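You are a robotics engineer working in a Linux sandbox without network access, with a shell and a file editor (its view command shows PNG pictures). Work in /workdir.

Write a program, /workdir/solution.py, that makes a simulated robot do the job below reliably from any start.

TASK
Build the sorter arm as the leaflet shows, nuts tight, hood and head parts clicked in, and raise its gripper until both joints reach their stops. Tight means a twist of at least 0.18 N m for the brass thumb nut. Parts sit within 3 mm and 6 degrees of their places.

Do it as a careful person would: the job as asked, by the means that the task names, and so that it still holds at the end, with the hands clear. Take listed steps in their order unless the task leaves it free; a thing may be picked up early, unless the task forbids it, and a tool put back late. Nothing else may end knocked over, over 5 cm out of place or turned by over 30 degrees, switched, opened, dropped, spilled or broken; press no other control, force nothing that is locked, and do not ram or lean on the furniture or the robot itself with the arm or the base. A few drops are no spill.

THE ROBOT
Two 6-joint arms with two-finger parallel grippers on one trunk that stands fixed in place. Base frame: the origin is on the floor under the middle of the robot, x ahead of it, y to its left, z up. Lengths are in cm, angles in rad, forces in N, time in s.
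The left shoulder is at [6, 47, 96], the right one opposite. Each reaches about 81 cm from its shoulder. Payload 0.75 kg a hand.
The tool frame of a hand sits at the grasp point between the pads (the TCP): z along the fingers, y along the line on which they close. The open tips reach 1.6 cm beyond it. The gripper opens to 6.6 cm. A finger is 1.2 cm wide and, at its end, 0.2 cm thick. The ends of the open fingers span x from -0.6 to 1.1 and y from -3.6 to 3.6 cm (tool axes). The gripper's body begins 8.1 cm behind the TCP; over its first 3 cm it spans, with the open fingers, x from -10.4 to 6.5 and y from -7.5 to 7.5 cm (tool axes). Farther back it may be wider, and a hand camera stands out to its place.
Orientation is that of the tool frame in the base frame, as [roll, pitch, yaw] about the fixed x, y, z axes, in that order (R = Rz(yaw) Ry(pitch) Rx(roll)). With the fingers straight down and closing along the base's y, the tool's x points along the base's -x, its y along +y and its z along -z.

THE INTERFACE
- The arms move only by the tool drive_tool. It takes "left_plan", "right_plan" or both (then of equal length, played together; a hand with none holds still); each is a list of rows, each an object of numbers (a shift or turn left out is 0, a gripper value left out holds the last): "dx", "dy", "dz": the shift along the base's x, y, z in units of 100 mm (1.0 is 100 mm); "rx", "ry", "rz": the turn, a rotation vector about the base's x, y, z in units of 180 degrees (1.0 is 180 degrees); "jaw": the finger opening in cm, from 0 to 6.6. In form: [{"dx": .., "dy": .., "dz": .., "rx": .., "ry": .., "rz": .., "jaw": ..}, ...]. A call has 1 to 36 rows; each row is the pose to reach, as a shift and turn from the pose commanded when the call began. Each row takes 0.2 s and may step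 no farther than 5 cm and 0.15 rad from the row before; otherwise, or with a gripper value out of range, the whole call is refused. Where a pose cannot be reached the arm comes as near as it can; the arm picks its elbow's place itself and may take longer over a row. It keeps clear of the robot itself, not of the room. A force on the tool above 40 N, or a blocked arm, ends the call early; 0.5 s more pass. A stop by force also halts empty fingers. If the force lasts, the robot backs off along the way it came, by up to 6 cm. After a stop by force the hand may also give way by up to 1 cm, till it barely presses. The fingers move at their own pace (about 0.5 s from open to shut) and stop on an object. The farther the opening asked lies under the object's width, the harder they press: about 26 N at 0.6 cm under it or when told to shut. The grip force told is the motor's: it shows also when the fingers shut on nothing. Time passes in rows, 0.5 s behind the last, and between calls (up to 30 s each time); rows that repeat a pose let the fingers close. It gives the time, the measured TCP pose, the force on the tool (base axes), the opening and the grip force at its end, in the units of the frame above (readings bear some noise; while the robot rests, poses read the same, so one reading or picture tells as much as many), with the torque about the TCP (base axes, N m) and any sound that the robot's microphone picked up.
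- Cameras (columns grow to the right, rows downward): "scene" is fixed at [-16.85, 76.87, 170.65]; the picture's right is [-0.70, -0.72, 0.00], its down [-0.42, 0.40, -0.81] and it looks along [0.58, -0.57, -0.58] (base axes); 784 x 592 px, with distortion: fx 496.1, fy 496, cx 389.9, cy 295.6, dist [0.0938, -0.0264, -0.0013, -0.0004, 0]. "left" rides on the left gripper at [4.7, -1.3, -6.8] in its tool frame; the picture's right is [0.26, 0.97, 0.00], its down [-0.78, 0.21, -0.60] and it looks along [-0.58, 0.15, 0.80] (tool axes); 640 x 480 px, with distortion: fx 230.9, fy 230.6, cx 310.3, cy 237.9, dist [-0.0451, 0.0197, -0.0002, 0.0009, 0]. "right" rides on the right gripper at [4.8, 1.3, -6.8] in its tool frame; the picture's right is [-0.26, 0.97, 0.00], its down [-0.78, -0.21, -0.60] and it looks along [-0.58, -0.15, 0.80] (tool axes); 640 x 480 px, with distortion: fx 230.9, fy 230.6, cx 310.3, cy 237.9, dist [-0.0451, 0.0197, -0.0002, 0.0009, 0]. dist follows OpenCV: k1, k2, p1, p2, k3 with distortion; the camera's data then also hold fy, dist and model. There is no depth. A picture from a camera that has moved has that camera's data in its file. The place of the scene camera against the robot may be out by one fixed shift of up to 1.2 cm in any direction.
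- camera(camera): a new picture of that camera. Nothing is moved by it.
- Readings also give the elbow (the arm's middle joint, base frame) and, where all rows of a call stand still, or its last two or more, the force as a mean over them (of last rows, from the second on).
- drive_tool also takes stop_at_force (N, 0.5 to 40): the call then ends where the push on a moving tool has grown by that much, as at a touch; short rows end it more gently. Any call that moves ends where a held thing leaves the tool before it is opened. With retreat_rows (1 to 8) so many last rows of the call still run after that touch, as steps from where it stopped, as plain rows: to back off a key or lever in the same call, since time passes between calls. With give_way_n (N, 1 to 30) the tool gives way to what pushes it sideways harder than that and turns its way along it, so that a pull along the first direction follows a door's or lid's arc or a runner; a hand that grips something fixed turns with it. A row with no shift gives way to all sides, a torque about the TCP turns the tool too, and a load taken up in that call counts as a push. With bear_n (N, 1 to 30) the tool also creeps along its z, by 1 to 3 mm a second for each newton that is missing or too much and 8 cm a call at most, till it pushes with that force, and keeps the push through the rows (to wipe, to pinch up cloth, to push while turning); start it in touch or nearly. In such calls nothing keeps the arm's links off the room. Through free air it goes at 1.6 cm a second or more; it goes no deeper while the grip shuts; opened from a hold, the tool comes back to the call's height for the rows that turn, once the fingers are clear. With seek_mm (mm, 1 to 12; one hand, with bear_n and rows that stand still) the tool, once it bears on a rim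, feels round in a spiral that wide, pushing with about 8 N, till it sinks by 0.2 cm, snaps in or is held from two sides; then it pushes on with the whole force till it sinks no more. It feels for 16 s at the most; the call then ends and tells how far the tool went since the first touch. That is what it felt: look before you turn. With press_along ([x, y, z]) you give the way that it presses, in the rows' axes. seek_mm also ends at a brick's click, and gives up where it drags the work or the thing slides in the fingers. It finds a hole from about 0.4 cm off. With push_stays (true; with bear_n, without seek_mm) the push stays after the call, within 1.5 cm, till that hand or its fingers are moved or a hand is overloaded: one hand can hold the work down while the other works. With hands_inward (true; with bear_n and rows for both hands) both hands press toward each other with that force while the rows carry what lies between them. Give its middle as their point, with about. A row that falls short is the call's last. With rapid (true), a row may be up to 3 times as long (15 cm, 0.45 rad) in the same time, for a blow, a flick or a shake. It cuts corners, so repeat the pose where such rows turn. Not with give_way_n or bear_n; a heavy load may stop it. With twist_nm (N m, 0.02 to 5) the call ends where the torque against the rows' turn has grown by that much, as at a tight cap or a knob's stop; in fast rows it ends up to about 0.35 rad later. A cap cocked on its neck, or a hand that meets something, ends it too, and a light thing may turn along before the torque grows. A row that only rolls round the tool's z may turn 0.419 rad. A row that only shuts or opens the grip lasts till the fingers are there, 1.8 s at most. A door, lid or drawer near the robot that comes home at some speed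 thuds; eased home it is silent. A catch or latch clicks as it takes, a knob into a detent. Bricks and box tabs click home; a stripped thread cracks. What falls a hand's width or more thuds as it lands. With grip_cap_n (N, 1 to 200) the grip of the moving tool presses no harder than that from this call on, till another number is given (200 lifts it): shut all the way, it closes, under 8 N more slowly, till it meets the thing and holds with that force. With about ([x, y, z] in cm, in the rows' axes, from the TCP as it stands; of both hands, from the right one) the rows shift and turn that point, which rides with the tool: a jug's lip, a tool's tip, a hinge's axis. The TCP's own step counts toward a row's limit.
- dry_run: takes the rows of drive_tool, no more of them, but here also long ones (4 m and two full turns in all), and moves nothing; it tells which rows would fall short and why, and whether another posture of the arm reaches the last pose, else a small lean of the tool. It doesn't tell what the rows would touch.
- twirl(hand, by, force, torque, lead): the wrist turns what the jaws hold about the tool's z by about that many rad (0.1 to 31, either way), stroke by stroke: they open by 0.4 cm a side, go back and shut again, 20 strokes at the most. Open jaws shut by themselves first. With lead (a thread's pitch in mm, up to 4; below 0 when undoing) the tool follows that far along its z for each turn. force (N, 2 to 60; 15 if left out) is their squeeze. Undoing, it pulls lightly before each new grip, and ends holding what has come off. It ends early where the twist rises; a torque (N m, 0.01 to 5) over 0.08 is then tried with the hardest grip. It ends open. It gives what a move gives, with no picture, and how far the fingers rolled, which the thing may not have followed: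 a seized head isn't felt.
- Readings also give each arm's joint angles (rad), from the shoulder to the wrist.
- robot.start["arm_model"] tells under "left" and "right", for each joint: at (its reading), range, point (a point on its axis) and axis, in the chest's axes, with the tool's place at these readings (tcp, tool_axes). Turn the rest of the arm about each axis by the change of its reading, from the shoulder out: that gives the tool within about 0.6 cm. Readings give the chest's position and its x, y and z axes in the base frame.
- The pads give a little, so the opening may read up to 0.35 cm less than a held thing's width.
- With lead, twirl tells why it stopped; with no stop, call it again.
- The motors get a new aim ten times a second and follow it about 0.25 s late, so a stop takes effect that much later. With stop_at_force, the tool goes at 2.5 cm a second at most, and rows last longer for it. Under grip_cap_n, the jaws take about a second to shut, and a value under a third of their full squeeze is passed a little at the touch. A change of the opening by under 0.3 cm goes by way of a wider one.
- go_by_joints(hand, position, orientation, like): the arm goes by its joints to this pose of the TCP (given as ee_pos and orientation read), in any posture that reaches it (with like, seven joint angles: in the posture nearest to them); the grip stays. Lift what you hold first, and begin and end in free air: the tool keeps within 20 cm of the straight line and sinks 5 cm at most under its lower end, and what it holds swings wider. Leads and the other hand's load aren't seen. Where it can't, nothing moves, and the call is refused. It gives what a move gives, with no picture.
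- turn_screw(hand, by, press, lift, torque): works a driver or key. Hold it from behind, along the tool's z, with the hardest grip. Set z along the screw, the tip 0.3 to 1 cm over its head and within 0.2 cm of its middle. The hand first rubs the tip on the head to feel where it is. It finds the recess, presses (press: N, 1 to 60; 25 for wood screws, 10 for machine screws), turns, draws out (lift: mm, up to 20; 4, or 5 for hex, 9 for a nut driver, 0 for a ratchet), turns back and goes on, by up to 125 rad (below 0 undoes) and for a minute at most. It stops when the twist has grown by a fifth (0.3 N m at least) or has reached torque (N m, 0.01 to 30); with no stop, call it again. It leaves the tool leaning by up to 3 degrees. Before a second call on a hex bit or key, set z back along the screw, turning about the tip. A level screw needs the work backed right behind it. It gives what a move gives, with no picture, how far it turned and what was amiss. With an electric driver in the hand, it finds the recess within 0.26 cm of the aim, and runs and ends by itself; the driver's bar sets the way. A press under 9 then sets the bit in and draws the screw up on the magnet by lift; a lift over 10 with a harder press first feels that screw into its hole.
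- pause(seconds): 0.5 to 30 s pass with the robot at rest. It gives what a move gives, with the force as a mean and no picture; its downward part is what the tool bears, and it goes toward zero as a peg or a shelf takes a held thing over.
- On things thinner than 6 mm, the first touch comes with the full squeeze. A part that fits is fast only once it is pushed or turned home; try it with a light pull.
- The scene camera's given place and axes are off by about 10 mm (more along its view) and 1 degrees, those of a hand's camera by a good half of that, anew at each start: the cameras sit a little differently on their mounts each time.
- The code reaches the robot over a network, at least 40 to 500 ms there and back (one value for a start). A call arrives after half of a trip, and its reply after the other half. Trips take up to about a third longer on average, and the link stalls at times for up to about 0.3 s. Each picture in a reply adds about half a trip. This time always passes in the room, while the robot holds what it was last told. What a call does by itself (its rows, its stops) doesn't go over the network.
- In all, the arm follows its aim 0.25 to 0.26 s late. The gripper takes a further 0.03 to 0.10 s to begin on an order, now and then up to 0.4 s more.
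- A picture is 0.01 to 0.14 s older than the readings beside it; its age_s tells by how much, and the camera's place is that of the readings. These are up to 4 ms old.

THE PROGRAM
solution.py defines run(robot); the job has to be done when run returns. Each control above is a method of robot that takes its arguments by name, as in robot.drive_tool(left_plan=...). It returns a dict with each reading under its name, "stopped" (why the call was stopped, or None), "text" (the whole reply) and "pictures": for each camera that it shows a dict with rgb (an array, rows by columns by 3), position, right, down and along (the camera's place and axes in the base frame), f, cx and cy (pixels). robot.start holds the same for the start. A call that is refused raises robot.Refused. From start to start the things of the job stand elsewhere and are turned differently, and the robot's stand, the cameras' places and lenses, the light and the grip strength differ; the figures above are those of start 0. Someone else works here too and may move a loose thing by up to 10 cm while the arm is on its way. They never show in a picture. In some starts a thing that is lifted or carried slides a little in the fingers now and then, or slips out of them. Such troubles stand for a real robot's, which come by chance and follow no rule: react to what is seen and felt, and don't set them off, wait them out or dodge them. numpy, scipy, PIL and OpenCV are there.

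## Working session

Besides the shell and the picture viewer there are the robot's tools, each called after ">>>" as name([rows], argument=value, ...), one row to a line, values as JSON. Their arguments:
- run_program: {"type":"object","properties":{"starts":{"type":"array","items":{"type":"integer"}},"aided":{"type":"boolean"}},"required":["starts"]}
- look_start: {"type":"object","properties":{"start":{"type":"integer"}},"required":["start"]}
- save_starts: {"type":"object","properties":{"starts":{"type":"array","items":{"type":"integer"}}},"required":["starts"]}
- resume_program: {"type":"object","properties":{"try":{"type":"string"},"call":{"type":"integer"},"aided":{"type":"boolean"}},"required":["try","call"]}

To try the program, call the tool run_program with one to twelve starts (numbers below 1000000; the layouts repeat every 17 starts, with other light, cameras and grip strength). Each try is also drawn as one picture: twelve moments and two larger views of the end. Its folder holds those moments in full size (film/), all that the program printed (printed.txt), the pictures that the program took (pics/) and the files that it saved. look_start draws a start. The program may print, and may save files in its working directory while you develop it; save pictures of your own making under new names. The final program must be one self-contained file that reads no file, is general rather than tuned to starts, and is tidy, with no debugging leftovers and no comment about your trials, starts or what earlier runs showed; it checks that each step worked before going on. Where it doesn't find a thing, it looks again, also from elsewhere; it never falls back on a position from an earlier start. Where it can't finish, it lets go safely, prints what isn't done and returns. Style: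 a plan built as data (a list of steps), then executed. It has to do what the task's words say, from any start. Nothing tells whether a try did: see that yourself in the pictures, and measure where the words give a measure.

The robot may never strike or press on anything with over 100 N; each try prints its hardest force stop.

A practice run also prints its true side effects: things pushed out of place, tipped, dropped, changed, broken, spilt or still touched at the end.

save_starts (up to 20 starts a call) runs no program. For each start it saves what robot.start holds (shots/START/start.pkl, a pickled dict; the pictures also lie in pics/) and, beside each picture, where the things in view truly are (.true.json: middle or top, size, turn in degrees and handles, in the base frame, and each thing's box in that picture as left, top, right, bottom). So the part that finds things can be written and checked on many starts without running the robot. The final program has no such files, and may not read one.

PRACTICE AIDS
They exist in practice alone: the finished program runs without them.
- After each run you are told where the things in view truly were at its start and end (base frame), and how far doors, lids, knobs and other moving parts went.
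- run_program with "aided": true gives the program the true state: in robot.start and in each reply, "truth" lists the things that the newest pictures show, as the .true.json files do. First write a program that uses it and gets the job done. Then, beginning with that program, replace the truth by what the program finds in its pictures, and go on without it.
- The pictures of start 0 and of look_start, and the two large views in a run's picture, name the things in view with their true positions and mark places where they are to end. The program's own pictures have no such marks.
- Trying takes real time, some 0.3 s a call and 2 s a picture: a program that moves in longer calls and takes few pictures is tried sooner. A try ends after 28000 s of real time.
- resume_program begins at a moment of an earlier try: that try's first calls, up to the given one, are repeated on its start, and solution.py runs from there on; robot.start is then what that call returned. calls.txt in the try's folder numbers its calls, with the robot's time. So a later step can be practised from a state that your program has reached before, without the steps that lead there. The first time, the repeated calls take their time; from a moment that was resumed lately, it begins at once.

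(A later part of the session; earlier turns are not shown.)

```bash
cd /workdir; cat src/i_main.py src/f_world.py
```

```text
# ---------------------------------------------------------------- the job

@dataclass(frozen=True)
class Step:
    goal: str
    skill: object
    seat: Seat = None


PLAN = [
    Step('base found', Worker.find_base),
    Step('parts found', Worker.survey),
    Step('turret servo in its pocket', Worker.put, TURRET_POCKET),
    Step('battery in its bay', Worker.put, BATTERY_BAY),
    *(Step(f'large servo {k} in its cradle', Worker.put, seat) for k, seat in enumerate(CRADLES, 1)),
    *(Step(f'strap {k} on its posts', Worker.put, seat) for k, seat in enumerate(STRAP_POSTS, 1)),
    *(Step(f'thumb nut {k} {goal}', skill, seat) for k, seat in enumerate(STUDS, 1)
      for goal, skill in (('on its stud', Worker.start_nut), ('tight', Worker.tighten))),
    Step('servo board on its pins', Worker.put, BOARD_PINS),
    *(Step(f'{seat.kind} {goal}', skill, seat) for seat in (HOOD_PAD, *HEAD_POCKETS)
      for goal, skill in (('in its place', Worker.put), ('clicked in', Worker.click))),
    Step('arm raised to its stops', Worker.lift_arm),
    Step('hands clear', Worker.stand_clear),
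]
ATTEMPTS = 8


def carry_out(worker, step):
    worker.setbacks, worker.choice, worker.base_hidden = [], None, False
    for attempt in range(ATTEMPTS):
        try:
            if attempt:
                worker.recover()
            step.skill(worker, *[step.seat] if step.seat else [])
            return True
        except (Trouble, worker.robot.Refused) as trouble:
            print(f'{step.goal}: {trouble}')
            note('TROUBLE', step.goal, trouble)  # dev
            mark('trouble')  # dev
    return False


def run(robot):
    worker = Worker(robot)
    for number, step in enumerate(PLAN):
        if not carry_out(worker, step):
            carry_out(worker, PLAN[-1])
            print('Not done:', ', '.join(step.goal for step in PLAN[number:-1]) or step.goal)
            return
    print('The sorter arm is built and raised.')


# ---------------------------------------------------------------- what is on the desk

HALF_TURN, PINCH = pose(axes=rot_z(math.pi)), pose((0, 0, 1.0))


@dataclass(eq=False)
class Thing:
    solid: Solid
    frame: np.ndarray
    kind: Kind = None
    seat: Seat = None
    sureness: float = 0.0
    surprises: int = 0


def clearance(solid, frame, things, within=2.5):
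    return min([within] + [gap_between(solid, inv(thing.frame) @ frame, thing.solid, within) for thing in things])


def tipped_over(kind, frame, turn):
    """The part's pose after that turn about its core."""
    return pose(apply(frame, kind.core), rot(turn) @ frame[:3, :3]) @ pose(-kind.core)


def levelled(kind, frame):
    return tipped_over(kind, frame, np.cross(frame[:3, 2], UP) / np.sinc(tilt_of(frame) / math.pi))


class View:
    """A hand camera's picture, with the arm's readings at that moment."""

    def __init__(self, arm, data, tint):
        self.arm, self.angles, self.gap = arm, arm.angles, round(arm.gap, 2)
        self.picture = Picture(data, tint)

    @property
    def eye(self):
        return self.arm.tool_at(self.angles) @ self.arm.mount

    def blockers(self, things=()):
        into = inv(self.eye)
        return [(fingers(self.gap), inv(self.arm.mount))] + [(thing.solid, into @ thing.frame) for thing in things]

    def onto(self, pixels, height):
        """Where the pixels' rays meet a level plane."""
        eye = self.eye
        rays = self.picture.rays(pixels) @ eye[:3, :3].T
        return eye[:3, 3] + rays * ((height - eye[2, 3]) / np.minimum(rays[:, 2:], -1e-3))


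def fit_mount(view):
    """The camera's place on the hand, from the outline of the fingers."""
    mount = view.arm.mount
    fits = [Fit(view.picture, fingers(view.gap), inv(shifted(mount, (x, 0, z))), inv(mount), [0.6] * 3 + [0.005] * 3,
                search=36, reaches=(12, 10, 8, 5, 3)) for x in (-0.4, 0.4) for z in (-0.7, 0, 0.7)]
    return max(fits, key=lambda fit: fit.score)


def base_guesses(view, count=8):
    """Places on the desk at which the base's orange pieces would best cover the picture's orange."""
    orange = cv2.GaussianBlur(view.picture.looks(ORANGE), (0, 0), 5)
    orange = np.minimum(orange, 0.3) - 0.5 * np.minimum(cv2.GaussianBlur(orange, (0, 0), 18), 0.3)
    marks = np.array([middle for middle, material in zip(BASE.middles, BASE.materials) if material == ORANGE])
    marks = np.r_[marks, rectangle((PAD_X - 2, PAD_X + 2), (FRONT_Y - 1, FRONT_Y + 1), 1.9)]
    places = np.array([(x, y, DESK + FEET) for x in np.arange(25, 66, 1.2) for y in np.arange(-25, 32, 1.2)])
    into, found = inv(view.eye), []
    for yaw in np.arange(0, 360, 6) * DEG:
        points = apply(into, (places[:, None] + marks @ rot_z(yaw).T).reshape(-1, 3))
        pixels = view.picture.pixels(ideal_of(points)).reshape(len(places), -1, 2)
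        scores = (sample(orange, pixels) * view.picture.shows(points).reshape(len(places), -1)).sum(1)
        found += [(scores[k], pose(places[k], rot_z(yaw))) for k in np.argsort(-scores)[:12]]
    guesses = []
    for _, frame in sorted(found, key=lambda item: -item[0]):
        if all(norm(difference(frame, other) * (1, 1, 1, 0, 0, 12)) > 2.4 for other in guesses):
            guesses.append(frame)
            if len(guesses) == count:
                break
    return guesses


def blobs(view, colour, blockers, threshold):
    """Middle (px) and area (px) of each patch of that colour which the known things don't explain."""
    look = cv2.GaussianBlur(view.picture.looks(colour), (0, 0), 1.0)
    mask = cv2.morphologyEx((look > threshold).astype(np.uint8), cv2.MORPH_OPEN, np.ones((3, 3), np.uint8))
    rows, columns = np.nonzero(mask[::2, ::2])
    if len(rows):
        known = np.zeros(mask[::2, ::2].shape, np.uint8)
        known[rows, columns] = cast_all(blockers, view.picture.rays(2 * np.c_[columns, rows]))[2] >= 0
        mask[cv2.dilate(cv2.resize(known, mask.shape[::-1], interpolation=cv2.INTER_NEAREST), np.ones((7, 7), np.uint8)) > 0] = 0
    mask = cv2.morphologyEx(mask, cv2.MORPH_CLOSE, np.ones((5, 5), np.uint8))
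    _, _, stats, middles = cv2.connectedComponentsWithStats(mask)
    return [(middle, stat[4]) for middle, stat in zip(middles[1:], stats[1:]) if stat[4] >= 20]


def fit_loose(view, kind, frame, blockers, spread, search=0, reaches=(4, 3, 2), start=np.zeros(6)):
    """Fits a part that lies about; spread is along and about the desk's axes. Gives the fit and the part's pose."""
    eye = view.eye
    hinge = inv(eye) @ pose(apply(frame, kind.core))
    distance = norm(hinge[:3, 3])
    fit = Fit(view.picture, kind.solid, inv(eye) @ frame, hinge, spread, blockers, search, reaches, min(3.0, max(1.5, 45 / distance)), start)
    return fit, eye @ fit.frame


def turn_fits(view, kind, pixel, floor, blockers, keep=3):
    """The best fits of a part that stands upright on the floor behind that pixel, turned in any way."""
    eye, trials = view.eye, []
    place = view.onto(pixel, floor + kind.core[2])[0]
    distance = norm(place - eye[:3, 3])
    search = int(min(24, 300 / distance))
    for yaw in np.arange(0, 360 / kind.folds, 15) * DEG:
        frame = pose(place, rot_z(yaw)) @ pose(-kind.core)
        outline = Outline(view.picture, kind.solid, inv(eye) @ frame, blockers, 110 / distance)
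        if np.count_nonzero(outline.telling) > 8:
            trials.append((outline.best_shift(view.picture, inv(eye) @ frame, search)[1], frame))
    trials.sort(key=lambda trial: -trial[0])
    return [fit_loose(view, kind, frame, blockers, [2, 2, 0.4, 0.04, 0.04, 0.3], search, (4, 3, 3, 2)) for _, frame in trials[:keep]]


def colour_lead(view, solid, frames, blockers):
    """How much better (-1 to 1) the first of two poses explains the colours where the two would look different."""
    frames = [inv(view.eye) @ frame for frame in frames]
    corners = view.picture.pixels(ideal_of(np.concatenate([apply(frame, solid.corners) for frame in frames])))
    low, high = np.clip([corners.min(0), corners.max(0)], 0, view.picture.size - 1)
    pixels = np.stack(np.meshgrid(*np.linspace(low, high, 60).T), -1).reshape(-1, 2)
    rays = view.picture.rays(pixels)
    materials = [np.where(which == 0, material, NOTHING) for _, material, which in (cast_all([(solid, frame), *blockers], rays) for frame in frames)]
    differ = materials[0] != materials[1]
    matches = np.full((2, len(pixels)), 0.5)
    for colour in LOOKS.keys() & set(solid.materials):
        look = np.minimum(sample(view.picture.looks(colour), pixels[None])[0], 1)
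        matches = np.where(np.equal(materials, colour), look, matches)
    return float((matches[0] - matches[1])[differ].sum() / (np.count_nonzero(differ) + 40))


class Bench:
    """The robot's arms and all that is known about the things in front of them."""

    def __init__(self, robot):
        self.robot = robot
        self.arms = [Arm(robot, 'left'), Arm(robot, 'right')]
        self.calibration = Calibration(self.arms)
        self.tints = {'left': [], 'right': []}
        self.base = Thing(BASE, self.calibration.base())
        self.parts, self.mistakes, self.setbacks = [], [], []
        self.landmarks, self.shares = BASE, np.zeros(2)

    @property
    def desk(self):
        return self.calibration.base()[2, 3] - FEET

    @property
    def clicks(self):
        return sum(arm.clicks for arm in self.arms)

    def loose(self, kind):
        return [part for part in self.parts if part.kind is kind and not part.seat]

    def part_in(self, seat):
        return next((part for part in self.parts if part.seat is seat), None)

    def grudge(self, arm, line):
        """The cost of doing something again with an arm and a direction that met with trouble in this step."""
        return 0.7 * sum(failed is arm and line @ other > 0.9 for failed, other in self.setbacks)

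    def missing(self):
        return [kind for kind in KINDS.values() if sum(part.kind is kind for part in self.parts) < kind.number]

    def look(self, arm, wide=False):
        """Takes a picture. Wide ones, which mostly show the desk, tell the camera's colour cast."""
        data, tints = self.robot.camera(camera=arm.side)['pictures'][arm.side], self.tints[arm.side]
        view = View(arm, data, None if wide or not tints else np.median(tints, axis=0))
        if wide:
            tints.append(view.picture.tint)
        if arm.held:
            arm.held.frame = arm.tool @ arm.in_hand
        mark('look')  # dev
        return view

    def move_base(self, frame):
        for part in self.parts:
            if part.seat:
                part.frame = frame @ inv(self.base.frame) @ part.frame
        self.base.frame = frame

    def renew_landmarks(self):
        """The parts that are in place help to find the base."""
        seated = [part for part in self.parts if part.seat and part.kind.colour != GLASS]
        self.landmarks = Solid(self.base.solid.pieces + [
            piece for part in seated for piece in moved(inv(self.base.frame) @ part.frame, part.solid.pieces)])

    def move_joints(self, shares):
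        """Takes the kit's arm, with the parts in its head, to be raised by these shares of its joints' ranges."""
        base = self.base.frame
        for part in filter(None, map(self.part_in, HEAD_POCKETS)):
            part.frame = base @ lifted(shares)[1] @ inv(base @ lifted(self.shares)[1]) @ part.frame
        self.shares, self.base.solid = shares, base_solid(shares)
        self.renew_landmarks()

    def sight_head(self, view):
        """Finds how far the kit's arm is raised; gives the head's distance from its end position (infinite if it isn't seen)."""
        base = inv(view.eye) @ self.base.frame
        head = Solid(forearm_pieces() + [piece for seat in HEAD_POCKETS if self.part_in(seat)
                                         for piece in moved(seat.frame, KINDS[seat.kind].solid.pieces)])

        def fit_at(shares):
            guess = base @ lifted(np.array(shares))[1]
            return Fit(view.picture, head, guess, guess @ pose(HEAD_MIDDLE), [1.5, 0.5, 1.5, 0.01, 0.05, 0.025], view.blockers(), 27, (8, 6, 4, 3, 2))

        fit = fit_at(self.shares)
        if fit.score < 0.5:
            fit = max([fit, *map(fit_at, itertools.product(np.linspace(0, 1, 7), np.linspace(0, 1, 4)))], key=lambda each: each.evidence)
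        keep('head', view, fit)  # dev
        if fit.score < 0.35 or fit.found < 15:
            return math.inf
        seen = inv(base) @ fit.frame @ pose(HEAD_MIDDLE)

        def misfit(shares):
            return difference(seen, lifted(np.array(shares))[1] @ pose(HEAD_MIDDLE))[[0, 2, 4]] * (1, 1, 8)

        self.move_joints(np.array(min(itertools.product(np.linspace(0, 1, 41), repeat=2), key=lambda shares: norm(misfit(shares)))))
        note(' head', fit.score, fit.found, self.shares * JOINT_RANGES / DEG, misfit((1, 1)), joints_now())  # dev
        return norm(misfit((1, 1)) * (0.3, 1, 0.5))

    def accept_base(self, view, fit):
        sighted = self.calibration.update(view.arm, view.angles, fit)
        self.move_base(view.eye @ sighted)

    def search_base(self, view):
        """Looks for the base anywhere in the picture."""
        fits = []
        for frame in base_guesses(view):
            guess = inv(view.eye) @ frame
            fits.append(Fit(view.picture, BASE, guess, guess, [2, 2, 2, 0.08, 0.08, 0.1], view.blockers(),
                            search=10, reaches=(10, 8, 6, 5, 4, 3, 2)))
        fit = max(fits, key=lambda each: each.found)
        if fit.score < 0.4 or fit.found < 50:
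            return None
        self.calibration.restart_base(view.eye @ fit.frame)
        self.accept_base(view, fit)
        return fit

    def fit_base(self, view):
        """Fits the base near its known place; it looks wider only if much of it should show and doesn't."""
        guess, hinge = inv(view.eye) @ self.calibration.base(), inv(view.arm.mount)
        blockers = view.blockers([part for part in self.parts if part.kind.colour == GLASS or not part.seat])
        spread = np.array([1, 1, 1, 0.05, 0.05, 0.05])
        fit = Fit(view.picture, self.landmarks, guess, hinge, 0.25 * spread, blockers)
        for search, reaches in ((21, (10, 8, 6, 4, 3, 2)), (39, (12, 10, 8, 6, 4, 3, 2))):
            if fit.score < 0.6 and fit.count > 80:
                wider = Fit(view.picture, self.landmarks, guess, hinge, 0.8 * spread, blockers, search, reaches)
                fit = wider if wider.score > 0.45 and wider.found > 1.15 * fit.found else fit
        keep('base', view, fit)  # dev
        return fit if max(fit.score, fit.merit - 0.08) > 0.33 and fit.found > 12 else None

    def sight_base(self, view):
        """Refines the calibration by a picture taken in free air."""
        fit = self.fit_base(view)
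        if fit:
            surprise = norm(difference(view.eye @ fit.frame, self.calibration.base())[:2])
            if self.parts and surprise > 0.6:
                self.calibration.loosen_base(0.3 * surprise)
            self.accept_base(view, fit)
        return fit

    def near(self, view, place, radius, things):
        """The things that may hide something at that place."""
        eye = view.eye[:3, 3]
        line = np.linspace(eye, place, 12)
        return [thing for thing in things if thing.solid.distance(apply(inv(thing.frame), line), radius + 2).min() < radius + 2]

    def spots(self, views, colour, known, reach, threshold):
        """Patches of a colour within the working area, grouped by place: lists of (area, view, pixel)."""
        groups = []
        for view in views:
            for pixel, area in blobs(view, colour, view.blockers(known), threshold):
                place = view.onto(pixel, self.desk + 1.8)[0]
                ahead, aside = np.abs(place - self.base.frame[:3, 3])[:2]
                size = area * (norm(place - view.eye[:3, 3]) / view.picture.focal) ** 2
                if ahead < reach and aside < reach + 49 and 0.8 < size < 70:
                    group = next((group for middle, group in groups if norm(middle - place) < 2.0), None)
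                    if group is None:
                        groups.append((place, group := []))
                    group.append((area, view, pixel))
        return [(place, sorted(group, key=lambda spot: -spot[0])) for place, group in groups]

    def weigh(self, views, kind, frame, known):
        """How well a part at that pose agrees with all the views, and the pose refined by them."""
        merits, weights, steps = [0.3], [25.0], [np.zeros(6)]
        for view in views:
            core = apply(frame, kind.core)
            if view.picture.shows(apply(inv(view.eye), core[None]))[0] and norm(core - view.eye[:3, 3]) < 48:
                blockers = view.blockers(self.near(view, core, kind.radius, known))
                fit, found = fit_loose(view, kind, frame, blockers, [0.3, 0.3, 0.3, 0.04, 0.04, 0.05], 4, (3, 2))
                merits.append(fit.merit)
                weights.append(fit.count)
                steps.append(difference(found, frame))
        step = np.average(steps, axis=0, weights=np.array(weights) * np.array(merits) ** 3)
        return np.average(merits, weights=weights), nudged(frame, step)

    def candidates(self, views, kinds, known, reach, threshold):
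        """Each way to read a patch in the views as one of these kinds of part: (merit, part), the best first."""
        found = []
        for colour in {kind.colour for kind in kinds}:
            for place, group in self.spots(views, colour, known, reach, threshold):
                for kind in (kind for kind in kinds if kind.colour == colour):
                    fits = [each for _, view, pixel in group[:2] for each in turn_fits(
                        view, kind, pixel, self.desk + 0.4, view.blockers(self.near(view, place, kind.radius, known)))]
                    frames = [frame for fit, frame in sorted(fits, key=lambda each: -each[0].merit)[:4] if fit.merit > 0.35]
                    tried = []
                    for frame in frames + [frame @ HALF_TURN for frame in frames[:kind.folds == 1]]:
                        if all(norm(difference(frame, other) * (1, 1, 1, 3, 3, 3)) > 0.7 for other in tried):
                            tried.append(frame)
                            merit, frame = self.weigh(views, kind, frame, known)
                            merit -= 0.1 * sum(other is kind and norm(at - frame[:3, 3]) < 1.5 for other, at in self.mistakes)
                            found.append((merit, Thing(kind.solid, frame, kind)))
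        return sorted(found, key=lambda each: -each[0])

    def take_stock(self, views, reach=21):
        """Adds the parts that the views show and that aren't known yet; no two of them share a place on the desk."""
        for threshold in (0.5, 0.35, 0.65):
            for merit, part in self.candidates(views, self.missing(), [self.base] + self.parts, reach, threshold):
                beside = [Thing(other.solid, raised(other.frame, part.frame[2, 3] - other.frame[2, 3])) for other in self.parts]
                if merit > 0.4 and part.kind in self.missing() and clearance(part.solid, part.frame, beside) > -0.2:
                    self.parts.append(part)

    def fit_part(self, view, part, frame, slack):
        """Fits a part within about slack (cm) of that pose. It stands level unless the picture says otherwise."""
        kind = part.kind
        others = [thing for thing in [self.base] + self.parts if thing is not part]
        blockers = view.blockers(self.near(view, apply(frame, kind.core), kind.radius, others))
        turn = 0.03 + 0.08 * slack
        starts = [np.array([0, 0, z * min(slack, 0.5), 0, 0, yaw * turn]) for z, yaw in ((0, 0), (1, 0), (-1, 0), (0, 1), (0, -1))]

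        def best(guess, tipping):
            spread = [slack, slack, 0.15 + 0.3 * slack, tipping, tipping, turn]
            fits = [fit_loose(view, kind, guess, blockers, spread, 0, (4, 3, 2))]
            fits += [fit_loose(view, kind, guess, blockers, spread, int(10 + 24 * slack), (8, 6, 4, 3, 2), start) for start in starts]
            return max(fits, key=lambda each: each[0].evidence)

        fit, found = best(levelled(kind, frame), 0.012)
        guesses = [found, frame]
        if slack > 1 and fit.merit < 0.75:
            guesses += [tipped_over(kind, found, 20 * DEG * rot_z(heading)[0]) for heading in np.arange(0, 360, 60) * DEG]
        tipped, tipped_frame = max((best(guess, turn) for guess in guesses), key=lambda each: each[0].evidence)
        lead = (tipped.evidence - fit.evidence) / max(fit.count, 1)
        if tilt_of(tipped_frame) > 2.5 * DEG and lead > (0.1 if tilt_of(frame) < 8 * DEG else -0.04):
            return tipped, tipped_frame
        return fit, found

    def sight_part(self, view, part, slack):
        fit, frame = self.fit_part(view, part, part.frame, slack)
        keep('part', view, fit)  # dev
        if fit.merit < 0.25:
            return None
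        part.frame = frame
        return fit

    def check_turn(self, view, part, fit):
        """Weighs whether a part that was just sighted lies the other way round, and if so turns it in the mind."""
        if part.kind.folds == 1:
            other, frame = self.fit_part(view, part, part.frame @ HALF_TURN, 0.3)
            part.sureness += fit.evidence - other.evidence + 30 * colour_lead(view, part.solid, (part.frame, frame), view.blockers())
            note(' turn', fit.merit, other.merit, fit.evidence, other.evidence)  # dev
            if part.sureness < 0:
                part.frame, part.sureness = frame, -part.sureness
                raise Trouble('it lies the other way round')

    def sight_held(self, view):
        """Fits the part in the fingers. It stays close to how it was gripped unless the picture shows that it slid."""
        arm, into = view.arm, inv(view.arm.mount)
        blockers = view.blockers(self.near(view, arm.held.frame[:3, 3], arm.held.kind.radius, [self.base]))

        def fit_within(search, shift, turn):
            spread = shift, 0.05, shift, min(turn, 0.03), turn, max(0.03, 0.5 * turn)
            return Fit(view.picture, arm.held.solid, into @ arm.gripped, into @ PINCH, spread, blockers, search, (8, 6, 4, 3, 2))

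        fit = firm = fit_within(0, 0.15, 0.008)
        for search, shift, turn in ((0, 0.3, 0.1), (12, 0.3, 0.1), (30, 0.6, 0.25)):
            if fit.merit < (0.6 if search else 0.85):
                wider = fit_within(search, shift, turn)
                fit = wider if wider.evidence > fit.evidence + 0.1 * fit.count + 3 else fit
        keep('held', view, fit)  # dev
        fit.level = int(fit is not firm)  # dev
        if fit.merit > 0.3:
            arm.in_hand = arm.mount @ fit.frame
            arm.held.frame = arm.tool @ arm.in_hand
            if fit is not firm:
                arm.gripped = arm.in_hand
        return fit
```

```bash
cd /workdir; cat src/e_arm.py src/d_vision.py
```

```text
# ---------------------------------------------------------------- the arms

class Trouble(Exception):
    """A step didn't go as planned."""


class Arm:
    """One arm. Poses are those of the true fingers; errors holds what the joint readings leave out:
    six joint offsets, a shift of the shoulder and a shift of the tool."""

    MAX_STRETCH, MAX_BIAS = 60.25, np.array([0.35, 0.35, 0.45, 0.02, 0.02, 0.02])

    def __init__(self, robot, side):
        self.robot, self.side = robot, side
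        self.sign = 1 if side == 'left' else -1
        self.chain = Chain((6, 47 * self.sign, 96), -self.sign)
        self.errors = np.zeros(12)
        self.held = self.grasp = self.in_hand = self.gripped = None
        self.bias, self.clicks = np.zeros(6), 0
        self.take(robot.start)
        self.aim = self.order = self.sense = self.command = None
        data = robot.start['pictures'][side]
        left, _, right = np.linalg.svd(np.array([data['right'], data['down'], data['along']], float).T)
        self.mount = inv(self.reading) @ pose(data['position'], left @ right)
        self.relax()

    def take(self, reply):
        def value(name):
            return reply[f'{self.side}_{name}']
        self.reply = reply
        self.reading = pose(value('ee_pos'), Rotation.from_euler('xyz', value('orientation')).as_matrix())
        self.angles = self.chain.inverse(self.reading, np.array(value('joint angles'))[[0, 1, 3, 4, 5, 6]])
        self.gap, self.force = value('finger_gap'), np.array(value('wrist_force'))
        self.twist = -float(self.reading[:3, 2] @ value('torque'))
        heard = str(reply.get('heard'))
        self.clicks += heard.count('snap') - heard.count('pop')

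    def hold(self, part, grasp, in_hand):
        self.held, self.grasp, self.in_hand, self.gripped = part, grasp, in_hand, in_hand

    def relax(self, angles=None):
        """Lets the arm rest where it is (or at these angles) without pushing, and fixes the commanded pose there."""
        self.aim, self.sense = self.angles if angles is None else angles, np.zeros(6)
        self.order = self.order_for(self.aim)
        self.command = self.pose_for(self.order)
        try:
            self.take(self.robot.go_by_joints(
                hand=self.side, position=self.command[:3, 3].tolist(), like=self.reply[f'{self.side}_joint angles'],
                orientation=Rotation.from_matrix(self.command[:3, :3]).as_euler('xyz').tolist()))
            fixed = not self.reply['stopped']
        except self.robot.Refused:
            fixed = False
        if not fixed:
            self.command = self.reading

    def order_for(self, angles):
        """The joint order that brings the readings to these angles, against sag and friction."""
        reach = norm((self.chain.links(angles)[1][3] - self.chain.shoulder)[:2])
        friction = np.array([0.0022, 0.003 + 0.00024 * reach, 0.006, 0.002, 0.0025, 0.0025])
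        order = angles + friction * self.sense - (0, 0.00042 * reach, 0.008 + 0.006 * ramp(angles[2], 1.1, 0.7), 0, 0, 0)
        order[2] = max(order[2], ELBOW_SKEW + 0.06)
        return order

    def tool_at(self, angles, errors=None):
        errors = self.errors if errors is None else errors
        return shifted(self.chain.forward(angles + errors[:6]), errors[6:9]) @ pose(errors[9:])

    @property
    def tool(self):
        return self.tool_at(self.angles)

    def angles_for(self, tool):
        """The readings at which the fingers have this pose, or None if it is out of reach."""
        tool = shifted(tool @ pose(-self.errors[9:]), -self.errors[6:9])
        angles = self.chain.inverse(tool) - self.errors[:6]
        bend = angles[2] - ELBOW_SKEW
        inside = (angles > JOINT_LOW).all() and (angles < JOINT_HIGH).all() and angles[4] > 0.15 and bend > 0.13
        return angles if inside and self.chain.stretch(tool) < self.MAX_STRETCH else None

    def pose_for(self, order):
        return nudged(self.chain.forward(order), self.bias)

    def rows_through(self, orders, pace):
        """Poses that lead through the joint orders in steps of at most pace (cm)."""
        poses, last = [], self.order
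        for order in orders:
            for count in itertools.count(1):
                leg = [self.pose_for(q) for q in np.linspace(last, order, count + 1)]
                steps = [difference(b, a) for a, b in zip(leg, leg[1:])]
                if all(norm(step[:3]) < pace and norm(step[3:]) < min(0.125, 0.06 * pace) for step in steps):
                    break
            poses += leg[1:]
            last = order
        return poses

    def send(self, poses, jaw=None, **options):
        """Plays the poses; gives the reason if the robot stopped on the way."""
        for first in range(0, len(poses), 36):
            rows = []
            for goal in poses[first:first + 36]:
                step = difference(goal, self.command) / (10, 10, 10, math.pi, math.pi, math.pi)
                rows.append(dict(zip(('dx', 'dy', 'dz', 'rx', 'ry', 'rz'), step.tolist()), **({} if jaw is None else {'jaw': jaw})))
            self.take(self.robot.drive_tool(**{self.side + '_plan': rows}, **options))
            self.command = goal
            stopped = self.reply['stopped'] or 'hand out of reach' in self.reply['text'] and f'the {self.side} arm fell short'
            if stopped:
                self.relax()
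                return stopped
        return None

    def follow(self, path, pace=3.0, free=True, jaw=None, **options):
        """Drives the readings along a path of joint angles. In free air the remaining error is learnt."""
        orders = []
        for angles in path:
            self.sense = np.where(np.abs(angles - self.aim) > 0.0015, np.sign(angles - self.aim), self.sense)
            self.aim = angles
            orders.append(self.order_for(angles))
        poses = self.rows_through(orders, pace)
        self.order = orders[-1]
        stopped = self.send(poses + poses[-1:], jaw, **options)
        if free and not stopped and self.force[2] > 13:
            self.relax()
            return f'something is in the way of the {self.side} hand'
        if free and not stopped:
            error = np.clip(difference(self.reading, self.chain.forward(self.aim)), -self.MAX_BIAS, self.MAX_BIAS)
            self.bias = np.clip(self.bias - 0.45 * error, -self.MAX_BIAS, self.MAX_BIAS)
        return stopped

    def line(self, *goals):
        """Joint angles along straight lines from the aim through the goals."""
        path, last = [], self.tool_at(self.aim)
        for goal in goals:
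            step = difference(goal, last)
            count = int(max(norm(step[:3]) / 1.2, norm(step[3:]) / 0.1)) + 1
            path += [self.angles_for(nudged(last, step * (k + 1) / count)) for k in range(count)]
            last = goal
        if path[-1] is None:
            raise Trouble(f'the {self.side} arm does not reach')
        return [angles for angles in path if angles is not None]

    def glide(self, *goals, pace=1.25, **options):
        return self.follow(self.line(*goals), pace, **options)

    def aloft(self, tool, back=0.0):
        """Joint angles for the tool, drawn toward the shoulder by back or as far as its reach asks."""
        inward = unit((self.chain.shoulder - tool[:3, 3]) * (1, 1, 0))
        postures = (self.angles_for(shifted(tool, distance * inward)) for distance in np.arange(back, 40, 0.3))
        return next((angles for angles in postures if angles is not None), None)

    def rise(self, height):
        angles = self.aloft(raised(self.tool, height))
        if angles is None:
            raise Trouble(f'the {self.side} arm does not reach')
        return self.glide(self.tool_at(angles))

    def settle(self, goal, tolerance=0.08, tries=3):
        """Comes down on the goal again and again, so that friction acts alike, till the fingers are there."""
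        for _ in range(tries):
            error = difference(self.tool, goal)
            if norm(error[:2]) < tolerance and abs(error[2]) < 2.5 * tolerance and norm(error[3:]) < 0.15 * tolerance:
                break
            top = raised(goal, 1.0)
            top = top if self.angles_for(top) is not None else goal
            stopped = self.glide(top, goal)
            if stopped:
                raise Trouble(stopped)

    def touch_down(self, goal, deepest):
        """Goes down, from a little above the goal's height to deepest below it, till something bears the hand."""
        unloaded = self.force[2]
        for depth in np.arange(0, deepest + 0.3, 0.4):
            stopped = self.glide(raised(goal, -depth), pace=0.6, free=False)
            lag = self.tool[2, 3] - goal[2, 3] + depth
            if stopped or lag > 0.7 or lag > 0.1 and self.force[2] > unloaded + 3:
                return True
        return False

    @property
    def rolled(self):
        return self.chain.sign * self.aim[5]

    def roll(self, angle, rest=2, **options):
        """Turns the last joint alone (above 0: clockwise as the hand sees it)."""
        count = int(abs(angle) / 0.4) + 1
        poses = [self.command @ pose(axes=rot_z(angle * (k + 1) / count)) for k in range(count)]
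        step = np.array([0, 0, 0, 0, 0, self.chain.sign * angle])
        self.aim, self.order = self.aim + step, self.order + step
        return self.send(poses + poses[-1:] * rest, **options)

    def grip(self, jaw, squeeze=200):
        self.send([self.command] * 3, float(min(jaw, WIDE_OPEN)), grip_cap_n=squeeze)


class Calibration:
    """A Kalman filter over both arms' errors and the base's place (x, y, z, yaw), fed with sightings of the base."""

    ARM_SPREAD = [0.02, 0.02, 0.02, 0.05, 0.05, 0.05, 0.5, 0.5, 0.5, 0.1, 0.1, 0.1]
    WOBBLE = np.array([0.08, 0.08, 0.08, 0.003, 0.003, 0.003])

    def __init__(self, arms):
        self.arms = arms
        self.state = np.r_[arms[0].errors, arms[1].errors, 0, 0, DESK + FEET, 0]
        self.covariance = np.diag(np.r_[self.ARM_SPREAD, self.ARM_SPREAD, 1, 1, 0.1, 1] ** 2)

    def base(self, state=None):
        x, y, z, yaw = (self.state if state is None else state)[24:]
        return pose((x, y, z), rot_z(yaw))

    def restart_base(self, frame):
        for index, value, spread in ((24, frame[0, 3], 10), (25, frame[1, 3], 10), (27, yaw_of(frame), 0.5)):
            self.state[index] = value
            self.covariance[index] = self.covariance[:, index] = 0
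            self.covariance[index, index] = spread ** 2

    def loosen_base(self, distance):
        self.covariance[24:, 24:] += np.diag((distance * np.array([1, 1, 0, 0.06])) ** 2)

    def update(self, arm, angles, fit):
        """Takes in a fit of the base; gives the likeliest pose of the base in that camera's frame."""
        first = 12 * self.arms.index(arm)

        def sighted(values):
            eye = arm.tool_at(angles, values[first:first + 12]) @ pose(values[28:31], rot(values[31:])) @ arm.mount
            return inv(eye) @ self.base(values[:28])

        def misfit(values):
            return difference(inv(fit.hinge) @ sighted(values) @ inv(fit.frame) @ fit.hinge, np.eye(4))

        start = values = np.r_[self.state, np.zeros(6)]
        covariance = np.diag(np.r_[np.zeros(24), 0.02, 0.02, 0, 0.0005, self.WOBBLE] ** 2)
        covariance[:28, :28] += self.covariance
        for _ in range(3):
            error = misfit(values)
            slopes = np.array([(misfit(values + 1e-5 * axis) - error) / 1e-5 for axis in np.eye(34)]).T
            gain = covariance @ slopes.T @ np.linalg.inv(slopes @ covariance @ slopes.T + 4 * np.linalg.inv(fit.information))
            values = start - gain @ (error + slopes @ (start - values))
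        self.state, self.covariance = values[:28], (covariance - gain @ slopes @ covariance)[:28, :28]
        for number, each in enumerate(self.arms):
            each.errors = self.state[12 * number:12 * number + 12]
        return sighted(values)


# ---------------------------------------------------------------- pictures and model fitting

def ramp(value, zero, one):
    return np.clip((value - zero) / (one - zero), 0, 1)


def darkness(light):
    return ramp(np.log(light + 0.03), 0.2, -2.0)


def golden(warm, sunny):
    return ramp(sunny, 0.20, 0.90) * ramp(warm, 0.58, 0.38) * ramp(warm, -0.45, -0.20)


# How much a colour looks like a material, from warm = log(R/G), sunny = log(G/B) and light (the desk: 0, 0, 1).
LOOKS = {
    ORANGE: lambda warm, sunny, light: ramp(warm, 0.17, 0.68) * ramp(sunny, 0.15, 0.55),
    BRASS: lambda warm, sunny, light: golden(warm, sunny) * ramp(light, 0.1, 0.6),
    KNURL: lambda warm, sunny, light: golden(warm, sunny),
    YELLOW: lambda warm, sunny, light: golden(warm, sunny) * ramp(light, 0.1, 0.4),
    RED: lambda warm, sunny, light: ramp(warm, 0.35, 0.80) * ramp(sunny, 0.90, 0.50),
    BLUE: lambda warm, sunny, light: ramp(sunny, -0.25, -0.65) * ramp(warm, 0.0, -0.20),
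    GREEN: lambda warm, sunny, light: ramp(warm, -0.20, -0.65) * ramp(sunny, -0.15, 0.15),
    BLACK: lambda warm, sunny, light: ramp(np.log(light + 0.03), -0.35, -2.0) * ramp(np.hypot(warm, sunny), 1.05, 0.7),
    HOLE: lambda warm, sunny, light: 1.3 * darkness(light),
    WHITE: lambda warm, sunny, light: ramp(light, 0.40, 0.75) * ramp(np.hypot(warm, sunny), 0.45, 0.25),
    GLASS: lambda warm, sunny, light: ramp(warm, -0.03, -0.10) * ramp(light, 0.2, 0.3) * ramp(np.hypot(warm, sunny), 0.75, 0.55),
}


class Picture:
    """Geometry works in the camera's frame and in ideal picture coordinates (x/z, y/z)."""

    def __init__(self, data, tint=None):
        self.rgb = cv2.GaussianBlur(data['rgb'].astype(np.float32), (0, 0), 0.6)
        self.focal = float(data['f'])
        self.matrix = np.array([[data['f'], 0, data['cx']], [0, data.get('fy', data['f']), data['cy']], [0, 0, 1.0]])
        self.distortion = np.array(data.get('dist', np.zeros(5)), float)
        self.size = np.array(self.rgb.shape[1::-1])
        red, green, blue = np.moveaxis(np.log(self.rgb + 8), 2, 0)
        bright = self.rgb.max(2)
        warm, sunny, level = red - green, green - blue, np.percentile(bright[::4, ::4], 85)
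        if tint is None:
            desk = (bright > 0.6 * level) & (bright < 245) & (np.hypot(warm, sunny) < 0.55)
            tint = (np.median(warm[desk]), np.median(sunny[desk])) if desk.any() else (0, 0)
        self.tint = tint
        burnt = self.rgb > 248
        if level > 248:
            gains = np.exp([tint[0] + tint[1], tint[1], 0])
            level = np.percentile((self.rgb[::4, ::4] * gains.max() / gains).max(2), 85)

        def untinted(ratio, cast, above, below):
            return np.where(np.where(ratio < cast, burnt[..., above], burnt[..., below]), np.float32(0), ratio - np.float32(cast))

        self.colours = untinted(warm, tint[0], 0, 1), untinted(sunny, tint[1], 1, 2), bright / np.float32(level)
        self.maps = {}

    def looks(self, material):
        if material not in self.maps:
            self.maps[material] = LOOKS[material](*self.colours).astype(np.float32)
        return self.maps[material]

    def pixels(self, ideal):
        x, y = ideal[..., 0], ideal[..., 1]
        k1, k2, p1, p2, k3 = self.distortion
        r2 = np.minimum(x * x + y * y, 5.0)
        gain = 1 + r2 * (k1 + r2 * (k2 + r2 * k3))
        x, y = x * gain + 2 * p1 * x * y + p2 * (r2 + 2 * x * x), y * gain + p1 * (r2 + 2 * y * y) + 2 * p2 * x * y
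        return np.stack([x * self.matrix[0, 0] + self.matrix[0, 2], y * self.matrix[1, 1] + self.matrix[1, 2]], -1)

    def rays(self, pixels):
        ideal = cv2.undistortPoints(np.asarray(pixels, float).reshape(-1, 1, 2), self.matrix, self.distortion)
        return rays_of(ideal.reshape(-1, 2))

    def shows(self, points, margin=4):
        at = self.pixels(ideal_of(points))
        return (points[:, 2] > 1) & ((at >= margin) & (at <= self.size - 1 - margin)).all(1)


def ideal_of(points):
    return points[:, :2] / np.maximum(points[:, 2:], 1e-3)


def rays_of(ideal):
    return unit(np.c_[ideal, np.ones(len(ideal))])


def sample(image, pixels):
    pixels = pixels.astype(np.float32)
    return cv2.remap(image, pixels[..., 0], pixels[..., 1], cv2.INTER_LINEAR, borderMode=cv2.BORDER_REPLICATE)


class Outline:
    """Points on the visible edges of a posed solid, with the material on either side of each."""

    def __init__(self, picture, solid, frame, others=(), spacing=3.0):
        edges = solid.edges
        a, b = solid.corners[edges[:, 0]], solid.corners[edges[:, 1]]
        eye = inv(frame)[:3, 3]
        first, second = [((eye - a) * solid.normals[edges[:, k]]).sum(1) > 0 for k in (2, 3)]
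        a, b = apply(frame, a), apply(frame, b)
        usable = np.where(edges[:, 5] > 0, first != second, first | second)
        counts = np.linalg.norm(ideal_of(a) - ideal_of(b), axis=1) * picture.focal / spacing
        counts = np.minimum(counts + (np.arange(len(counts)) * 0.618) % 1, 90).astype(int) * usable
        edge = np.repeat(np.arange(len(edges)), counts)
        share = (np.arange(len(edge)) - (np.cumsum(counts) - counts)[edge] + 0.5) / counts[edge]
        points = a[edge] + (b - a)[edge] * share[:, None]
        side = unit(np.cross(points, (b - a)[edge]))
        outward = (solid.normals[edges[edge, 2]] + solid.normals[edges[edge, 3]]) @ frame[:3, :3].T
        side *= np.where((side * outward).sum(1) < 0, -1, 1)[:, None]
        keep = np.flatnonzero(picture.shows(points))
        ideal, normal = ideal_of(points[keep]), unit(side[keep, :2])
        step = normal * 1.3 / picture.focal
        depth, material, which = (v.reshape(3, -1) for v in cast_all(
            [(solid, frame), *others], rays_of(np.r_[ideal, ideal - step, ideal + step])))
        limit = np.linalg.norm(points[keep], axis=1) - 0.08
        covered = ((which[1:] > 0) & (depth[1:] < limit - 0.3)).any(0) | (material[1:] == FINGER).any(0) & (solid.materials[0] != FINGER)
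        good = (depth[0] > limit) & ~covered & (material[1] != material[2]) & (material[1:] != PLAIN).all(0)
        good = np.flatnonzero(good)
        good = np.delete(good, cKDTree(ideal[good]).query_pairs(0.55 * spacing / picture.focal, output_type='ndarray')[:, 1])
        keep = keep[good]
        self.edge, self.share, self.normal = edge[keep], share[keep], normal[good]
        self.points = apply(inv(frame), points[keep])
        self.inner, self.outer = (np.where(m == FINGER, BLACK, m) for m in material[1:, good])
        self.telling = np.isin(self.inner, list(LOOKS)).astype(int) + np.isin(self.outer, list(LOOKS))
        self.telling[(self.inner == WHITE) & (self.outer == NOTHING) | (self.inner + self.outer == BRASS + KNURL) & np.isin(self.inner, (BRASS, KNURL))] = 0

    def contrast(self, picture, pixels):
        """Inner material's look minus outer material's look at rows of pixels, a row for each point."""
        result = np.zeros(pixels.shape[:2], np.float32)
        for material in set(self.inner) | set(self.outer):
            if material in LOOKS:
                sign = (self.inner == material).astype(int) - (self.outer == material)
                rows = np.flatnonzero(sign * self.telling)
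                if len(rows):
                    result[rows] += sign[rows, None] * sample(picture.looks(material), pixels[rows])
        return result / np.maximum(self.telling, 1)[:, None]

    def measure(self, picture, frame, reach):
        """Offset (px) along each normal of the edge in the picture, and how good a match that edge is."""
        ideal = ideal_of(apply(frame, self.points))
        steps = np.arange(-reach - 2, reach + 3)
        pixels = picture.pixels(ideal[:, None] + self.normal[:, None] * steps[:, None] / picture.focal)
        colour = sample(picture.rgb, pixels)
        slope = np.linalg.norm(colour[:, 2:] - colour[:, :-2], axis=2)
        before, here, after = slope[:, :-2], slope[:, 1:-1], slope[:, 2:]
        contrast = self.contrast(picture, pixels)
        match = np.clip(1.5 * (contrast[:, :-4] - contrast[:, 4:]), 0, 1)
        match[self.telling == 0] = 0.3 if reach <= 3 else 0.15 if reach <= 6 else 0
        quality = match * ramp(here / (colour[:, 2:-2].max(2) + 60), 0.03, 0.11) * ((here >= before) & (here > after))
        best = (quality * np.exp(-0.7 * (steps[2:-2] / reach) ** 2)).argmax(1)
        rows = np.arange(len(best))
        before, here, after = before[rows, best], here[rows, best], after[rows, best]
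        fraction = np.clip(0.5 * (after - before) / np.maximum(2 * here - before - after, 1e-3), -0.5, 0.5)
        return best - reach + fraction, quality[rows, best]

    def best_shift(self, picture, frame, reach, step=2):
        """The shift in the picture (px) at which the materials match best, and the mean match there."""
        axis = np.arange(-reach, reach + 1, step)
        shifts = np.stack(np.meshgrid(axis, axis), -1).reshape(-1, 2)
        ideal = ideal_of(apply(frame, self.points))
        sides = [self.contrast(picture, picture.pixels(ideal + self.normal * k / picture.focal)[:, None] + shifts) for k in (-2, 2)]
        score = (sides[0] - sides[1]).sum(0) / max(np.count_nonzero(self.telling), 1)
        best = (score * (1 - 0.1 * (shifts ** 2).sum(1) / reach ** 2)).argmax()
        return shifts[best], float(score[best])


class Fit:
    """Fits a solid's pose in the camera's frame. The pose may leave the guess by a step (shift, turn) taken
    in the frame hinge, with the given standard deviations."""

    def __init__(self, picture, solid, guess, hinge, spread, others=(), search=0, reaches=(6, 4, 3, 2), spacing=3.0, start=np.zeros(6)):
        self.guess, self.hinge, self.step = guess, hinge, start
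        self.prior = np.diag(1 / np.array(spread, float) ** 2)
        self.frame, self.information = self.placed(), self.prior
        self.count = self.found = self.score = self.merit = self.evidence = 0
        if search:
            outline = Outline(picture, solid, self.frame, others, 1.5 * spacing)
            if np.count_nonzero(outline.telling) < 8:
                return
            shift, _ = outline.best_shift(picture, self.frame, search, 2 if search <= 24 else 3)
            self.solve(picture, outline, outline.normal @ shift, 0.2 * (outline.telling > 0), 20.0)
        for reach in reaches:
            self.outline = outline = Outline(picture, solid, self.frame, others, spacing)
            if len(outline.points) < 6:
                return
            offset, quality = outline.measure(picture, self.frame, reach)
            self.agree = (np.abs(self.solve(picture, outline, offset, quality, 0.3 * reach)) < 1.1) * ramp(quality, 0.05, 0.4)
        telling = outline.telling > 0
        self.count, self.found = np.count_nonzero(telling), float(self.agree[telling].sum())
        self.score = self.found / max(self.count, 1)
        self.merit = (self.found + self.agree[~telling].sum()) / max(self.count + 0.6 * np.count_nonzero(~telling), 1)
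        self.evidence = self.agree.sum() - 0.4 * self.count - 0.25 * np.count_nonzero(~telling) - self.step @ self.prior @ self.step

    def placed(self):
        return self.hinge @ pose(self.step[:3], rot(self.step[3:])) @ inv(self.hinge) @ self.guess

    def solve(self, picture, outline, offset, weight, tolerance):
        target = (ideal_of(apply(self.frame, outline.points)) * outline.normal).sum(1) * picture.focal + offset
        axes = self.hinge[:3, :3]
        for turn in range(5):
            points = apply(self.frame, outline.points)
            along = (ideal_of(points) * outline.normal).sum(1)
            error = target - along * picture.focal
            rate = np.c_[outline.normal, -along] * (picture.focal / points[:, 2:])
            arm = points - apply(self.hinge, self.step[:3])
            slopes = np.c_[rate @ axes, np.cross(arm, rate) @ axes]
            weighted = slopes.T * (0.6 * weight / (1 + (error / (tolerance * max(1, 3 - turn))) ** 2) ** 2)
            self.information = weighted @ slopes + self.prior
            change = np.linalg.solve(self.information, weighted @ error - self.prior @ self.step)
            self.step = np.r_[self.step[:3] + change[:3], rotvec(rot(change[3:]) @ rot(self.step[3:]))]
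            self.frame = self.placed()
        return error - slopes @ change

    def doubt(self, point):
        """Standard deviation, along the hinge's axes, of a point given in the camera's frame."""
        arm = apply(inv(self.hinge), point) - self.step[:3]
        slopes = np.c_[np.eye(3), np.cross(np.eye(3), arm).T]
        return np.sqrt(np.diag(slopes @ np.linalg.inv(self.information) @ slopes.T))
```

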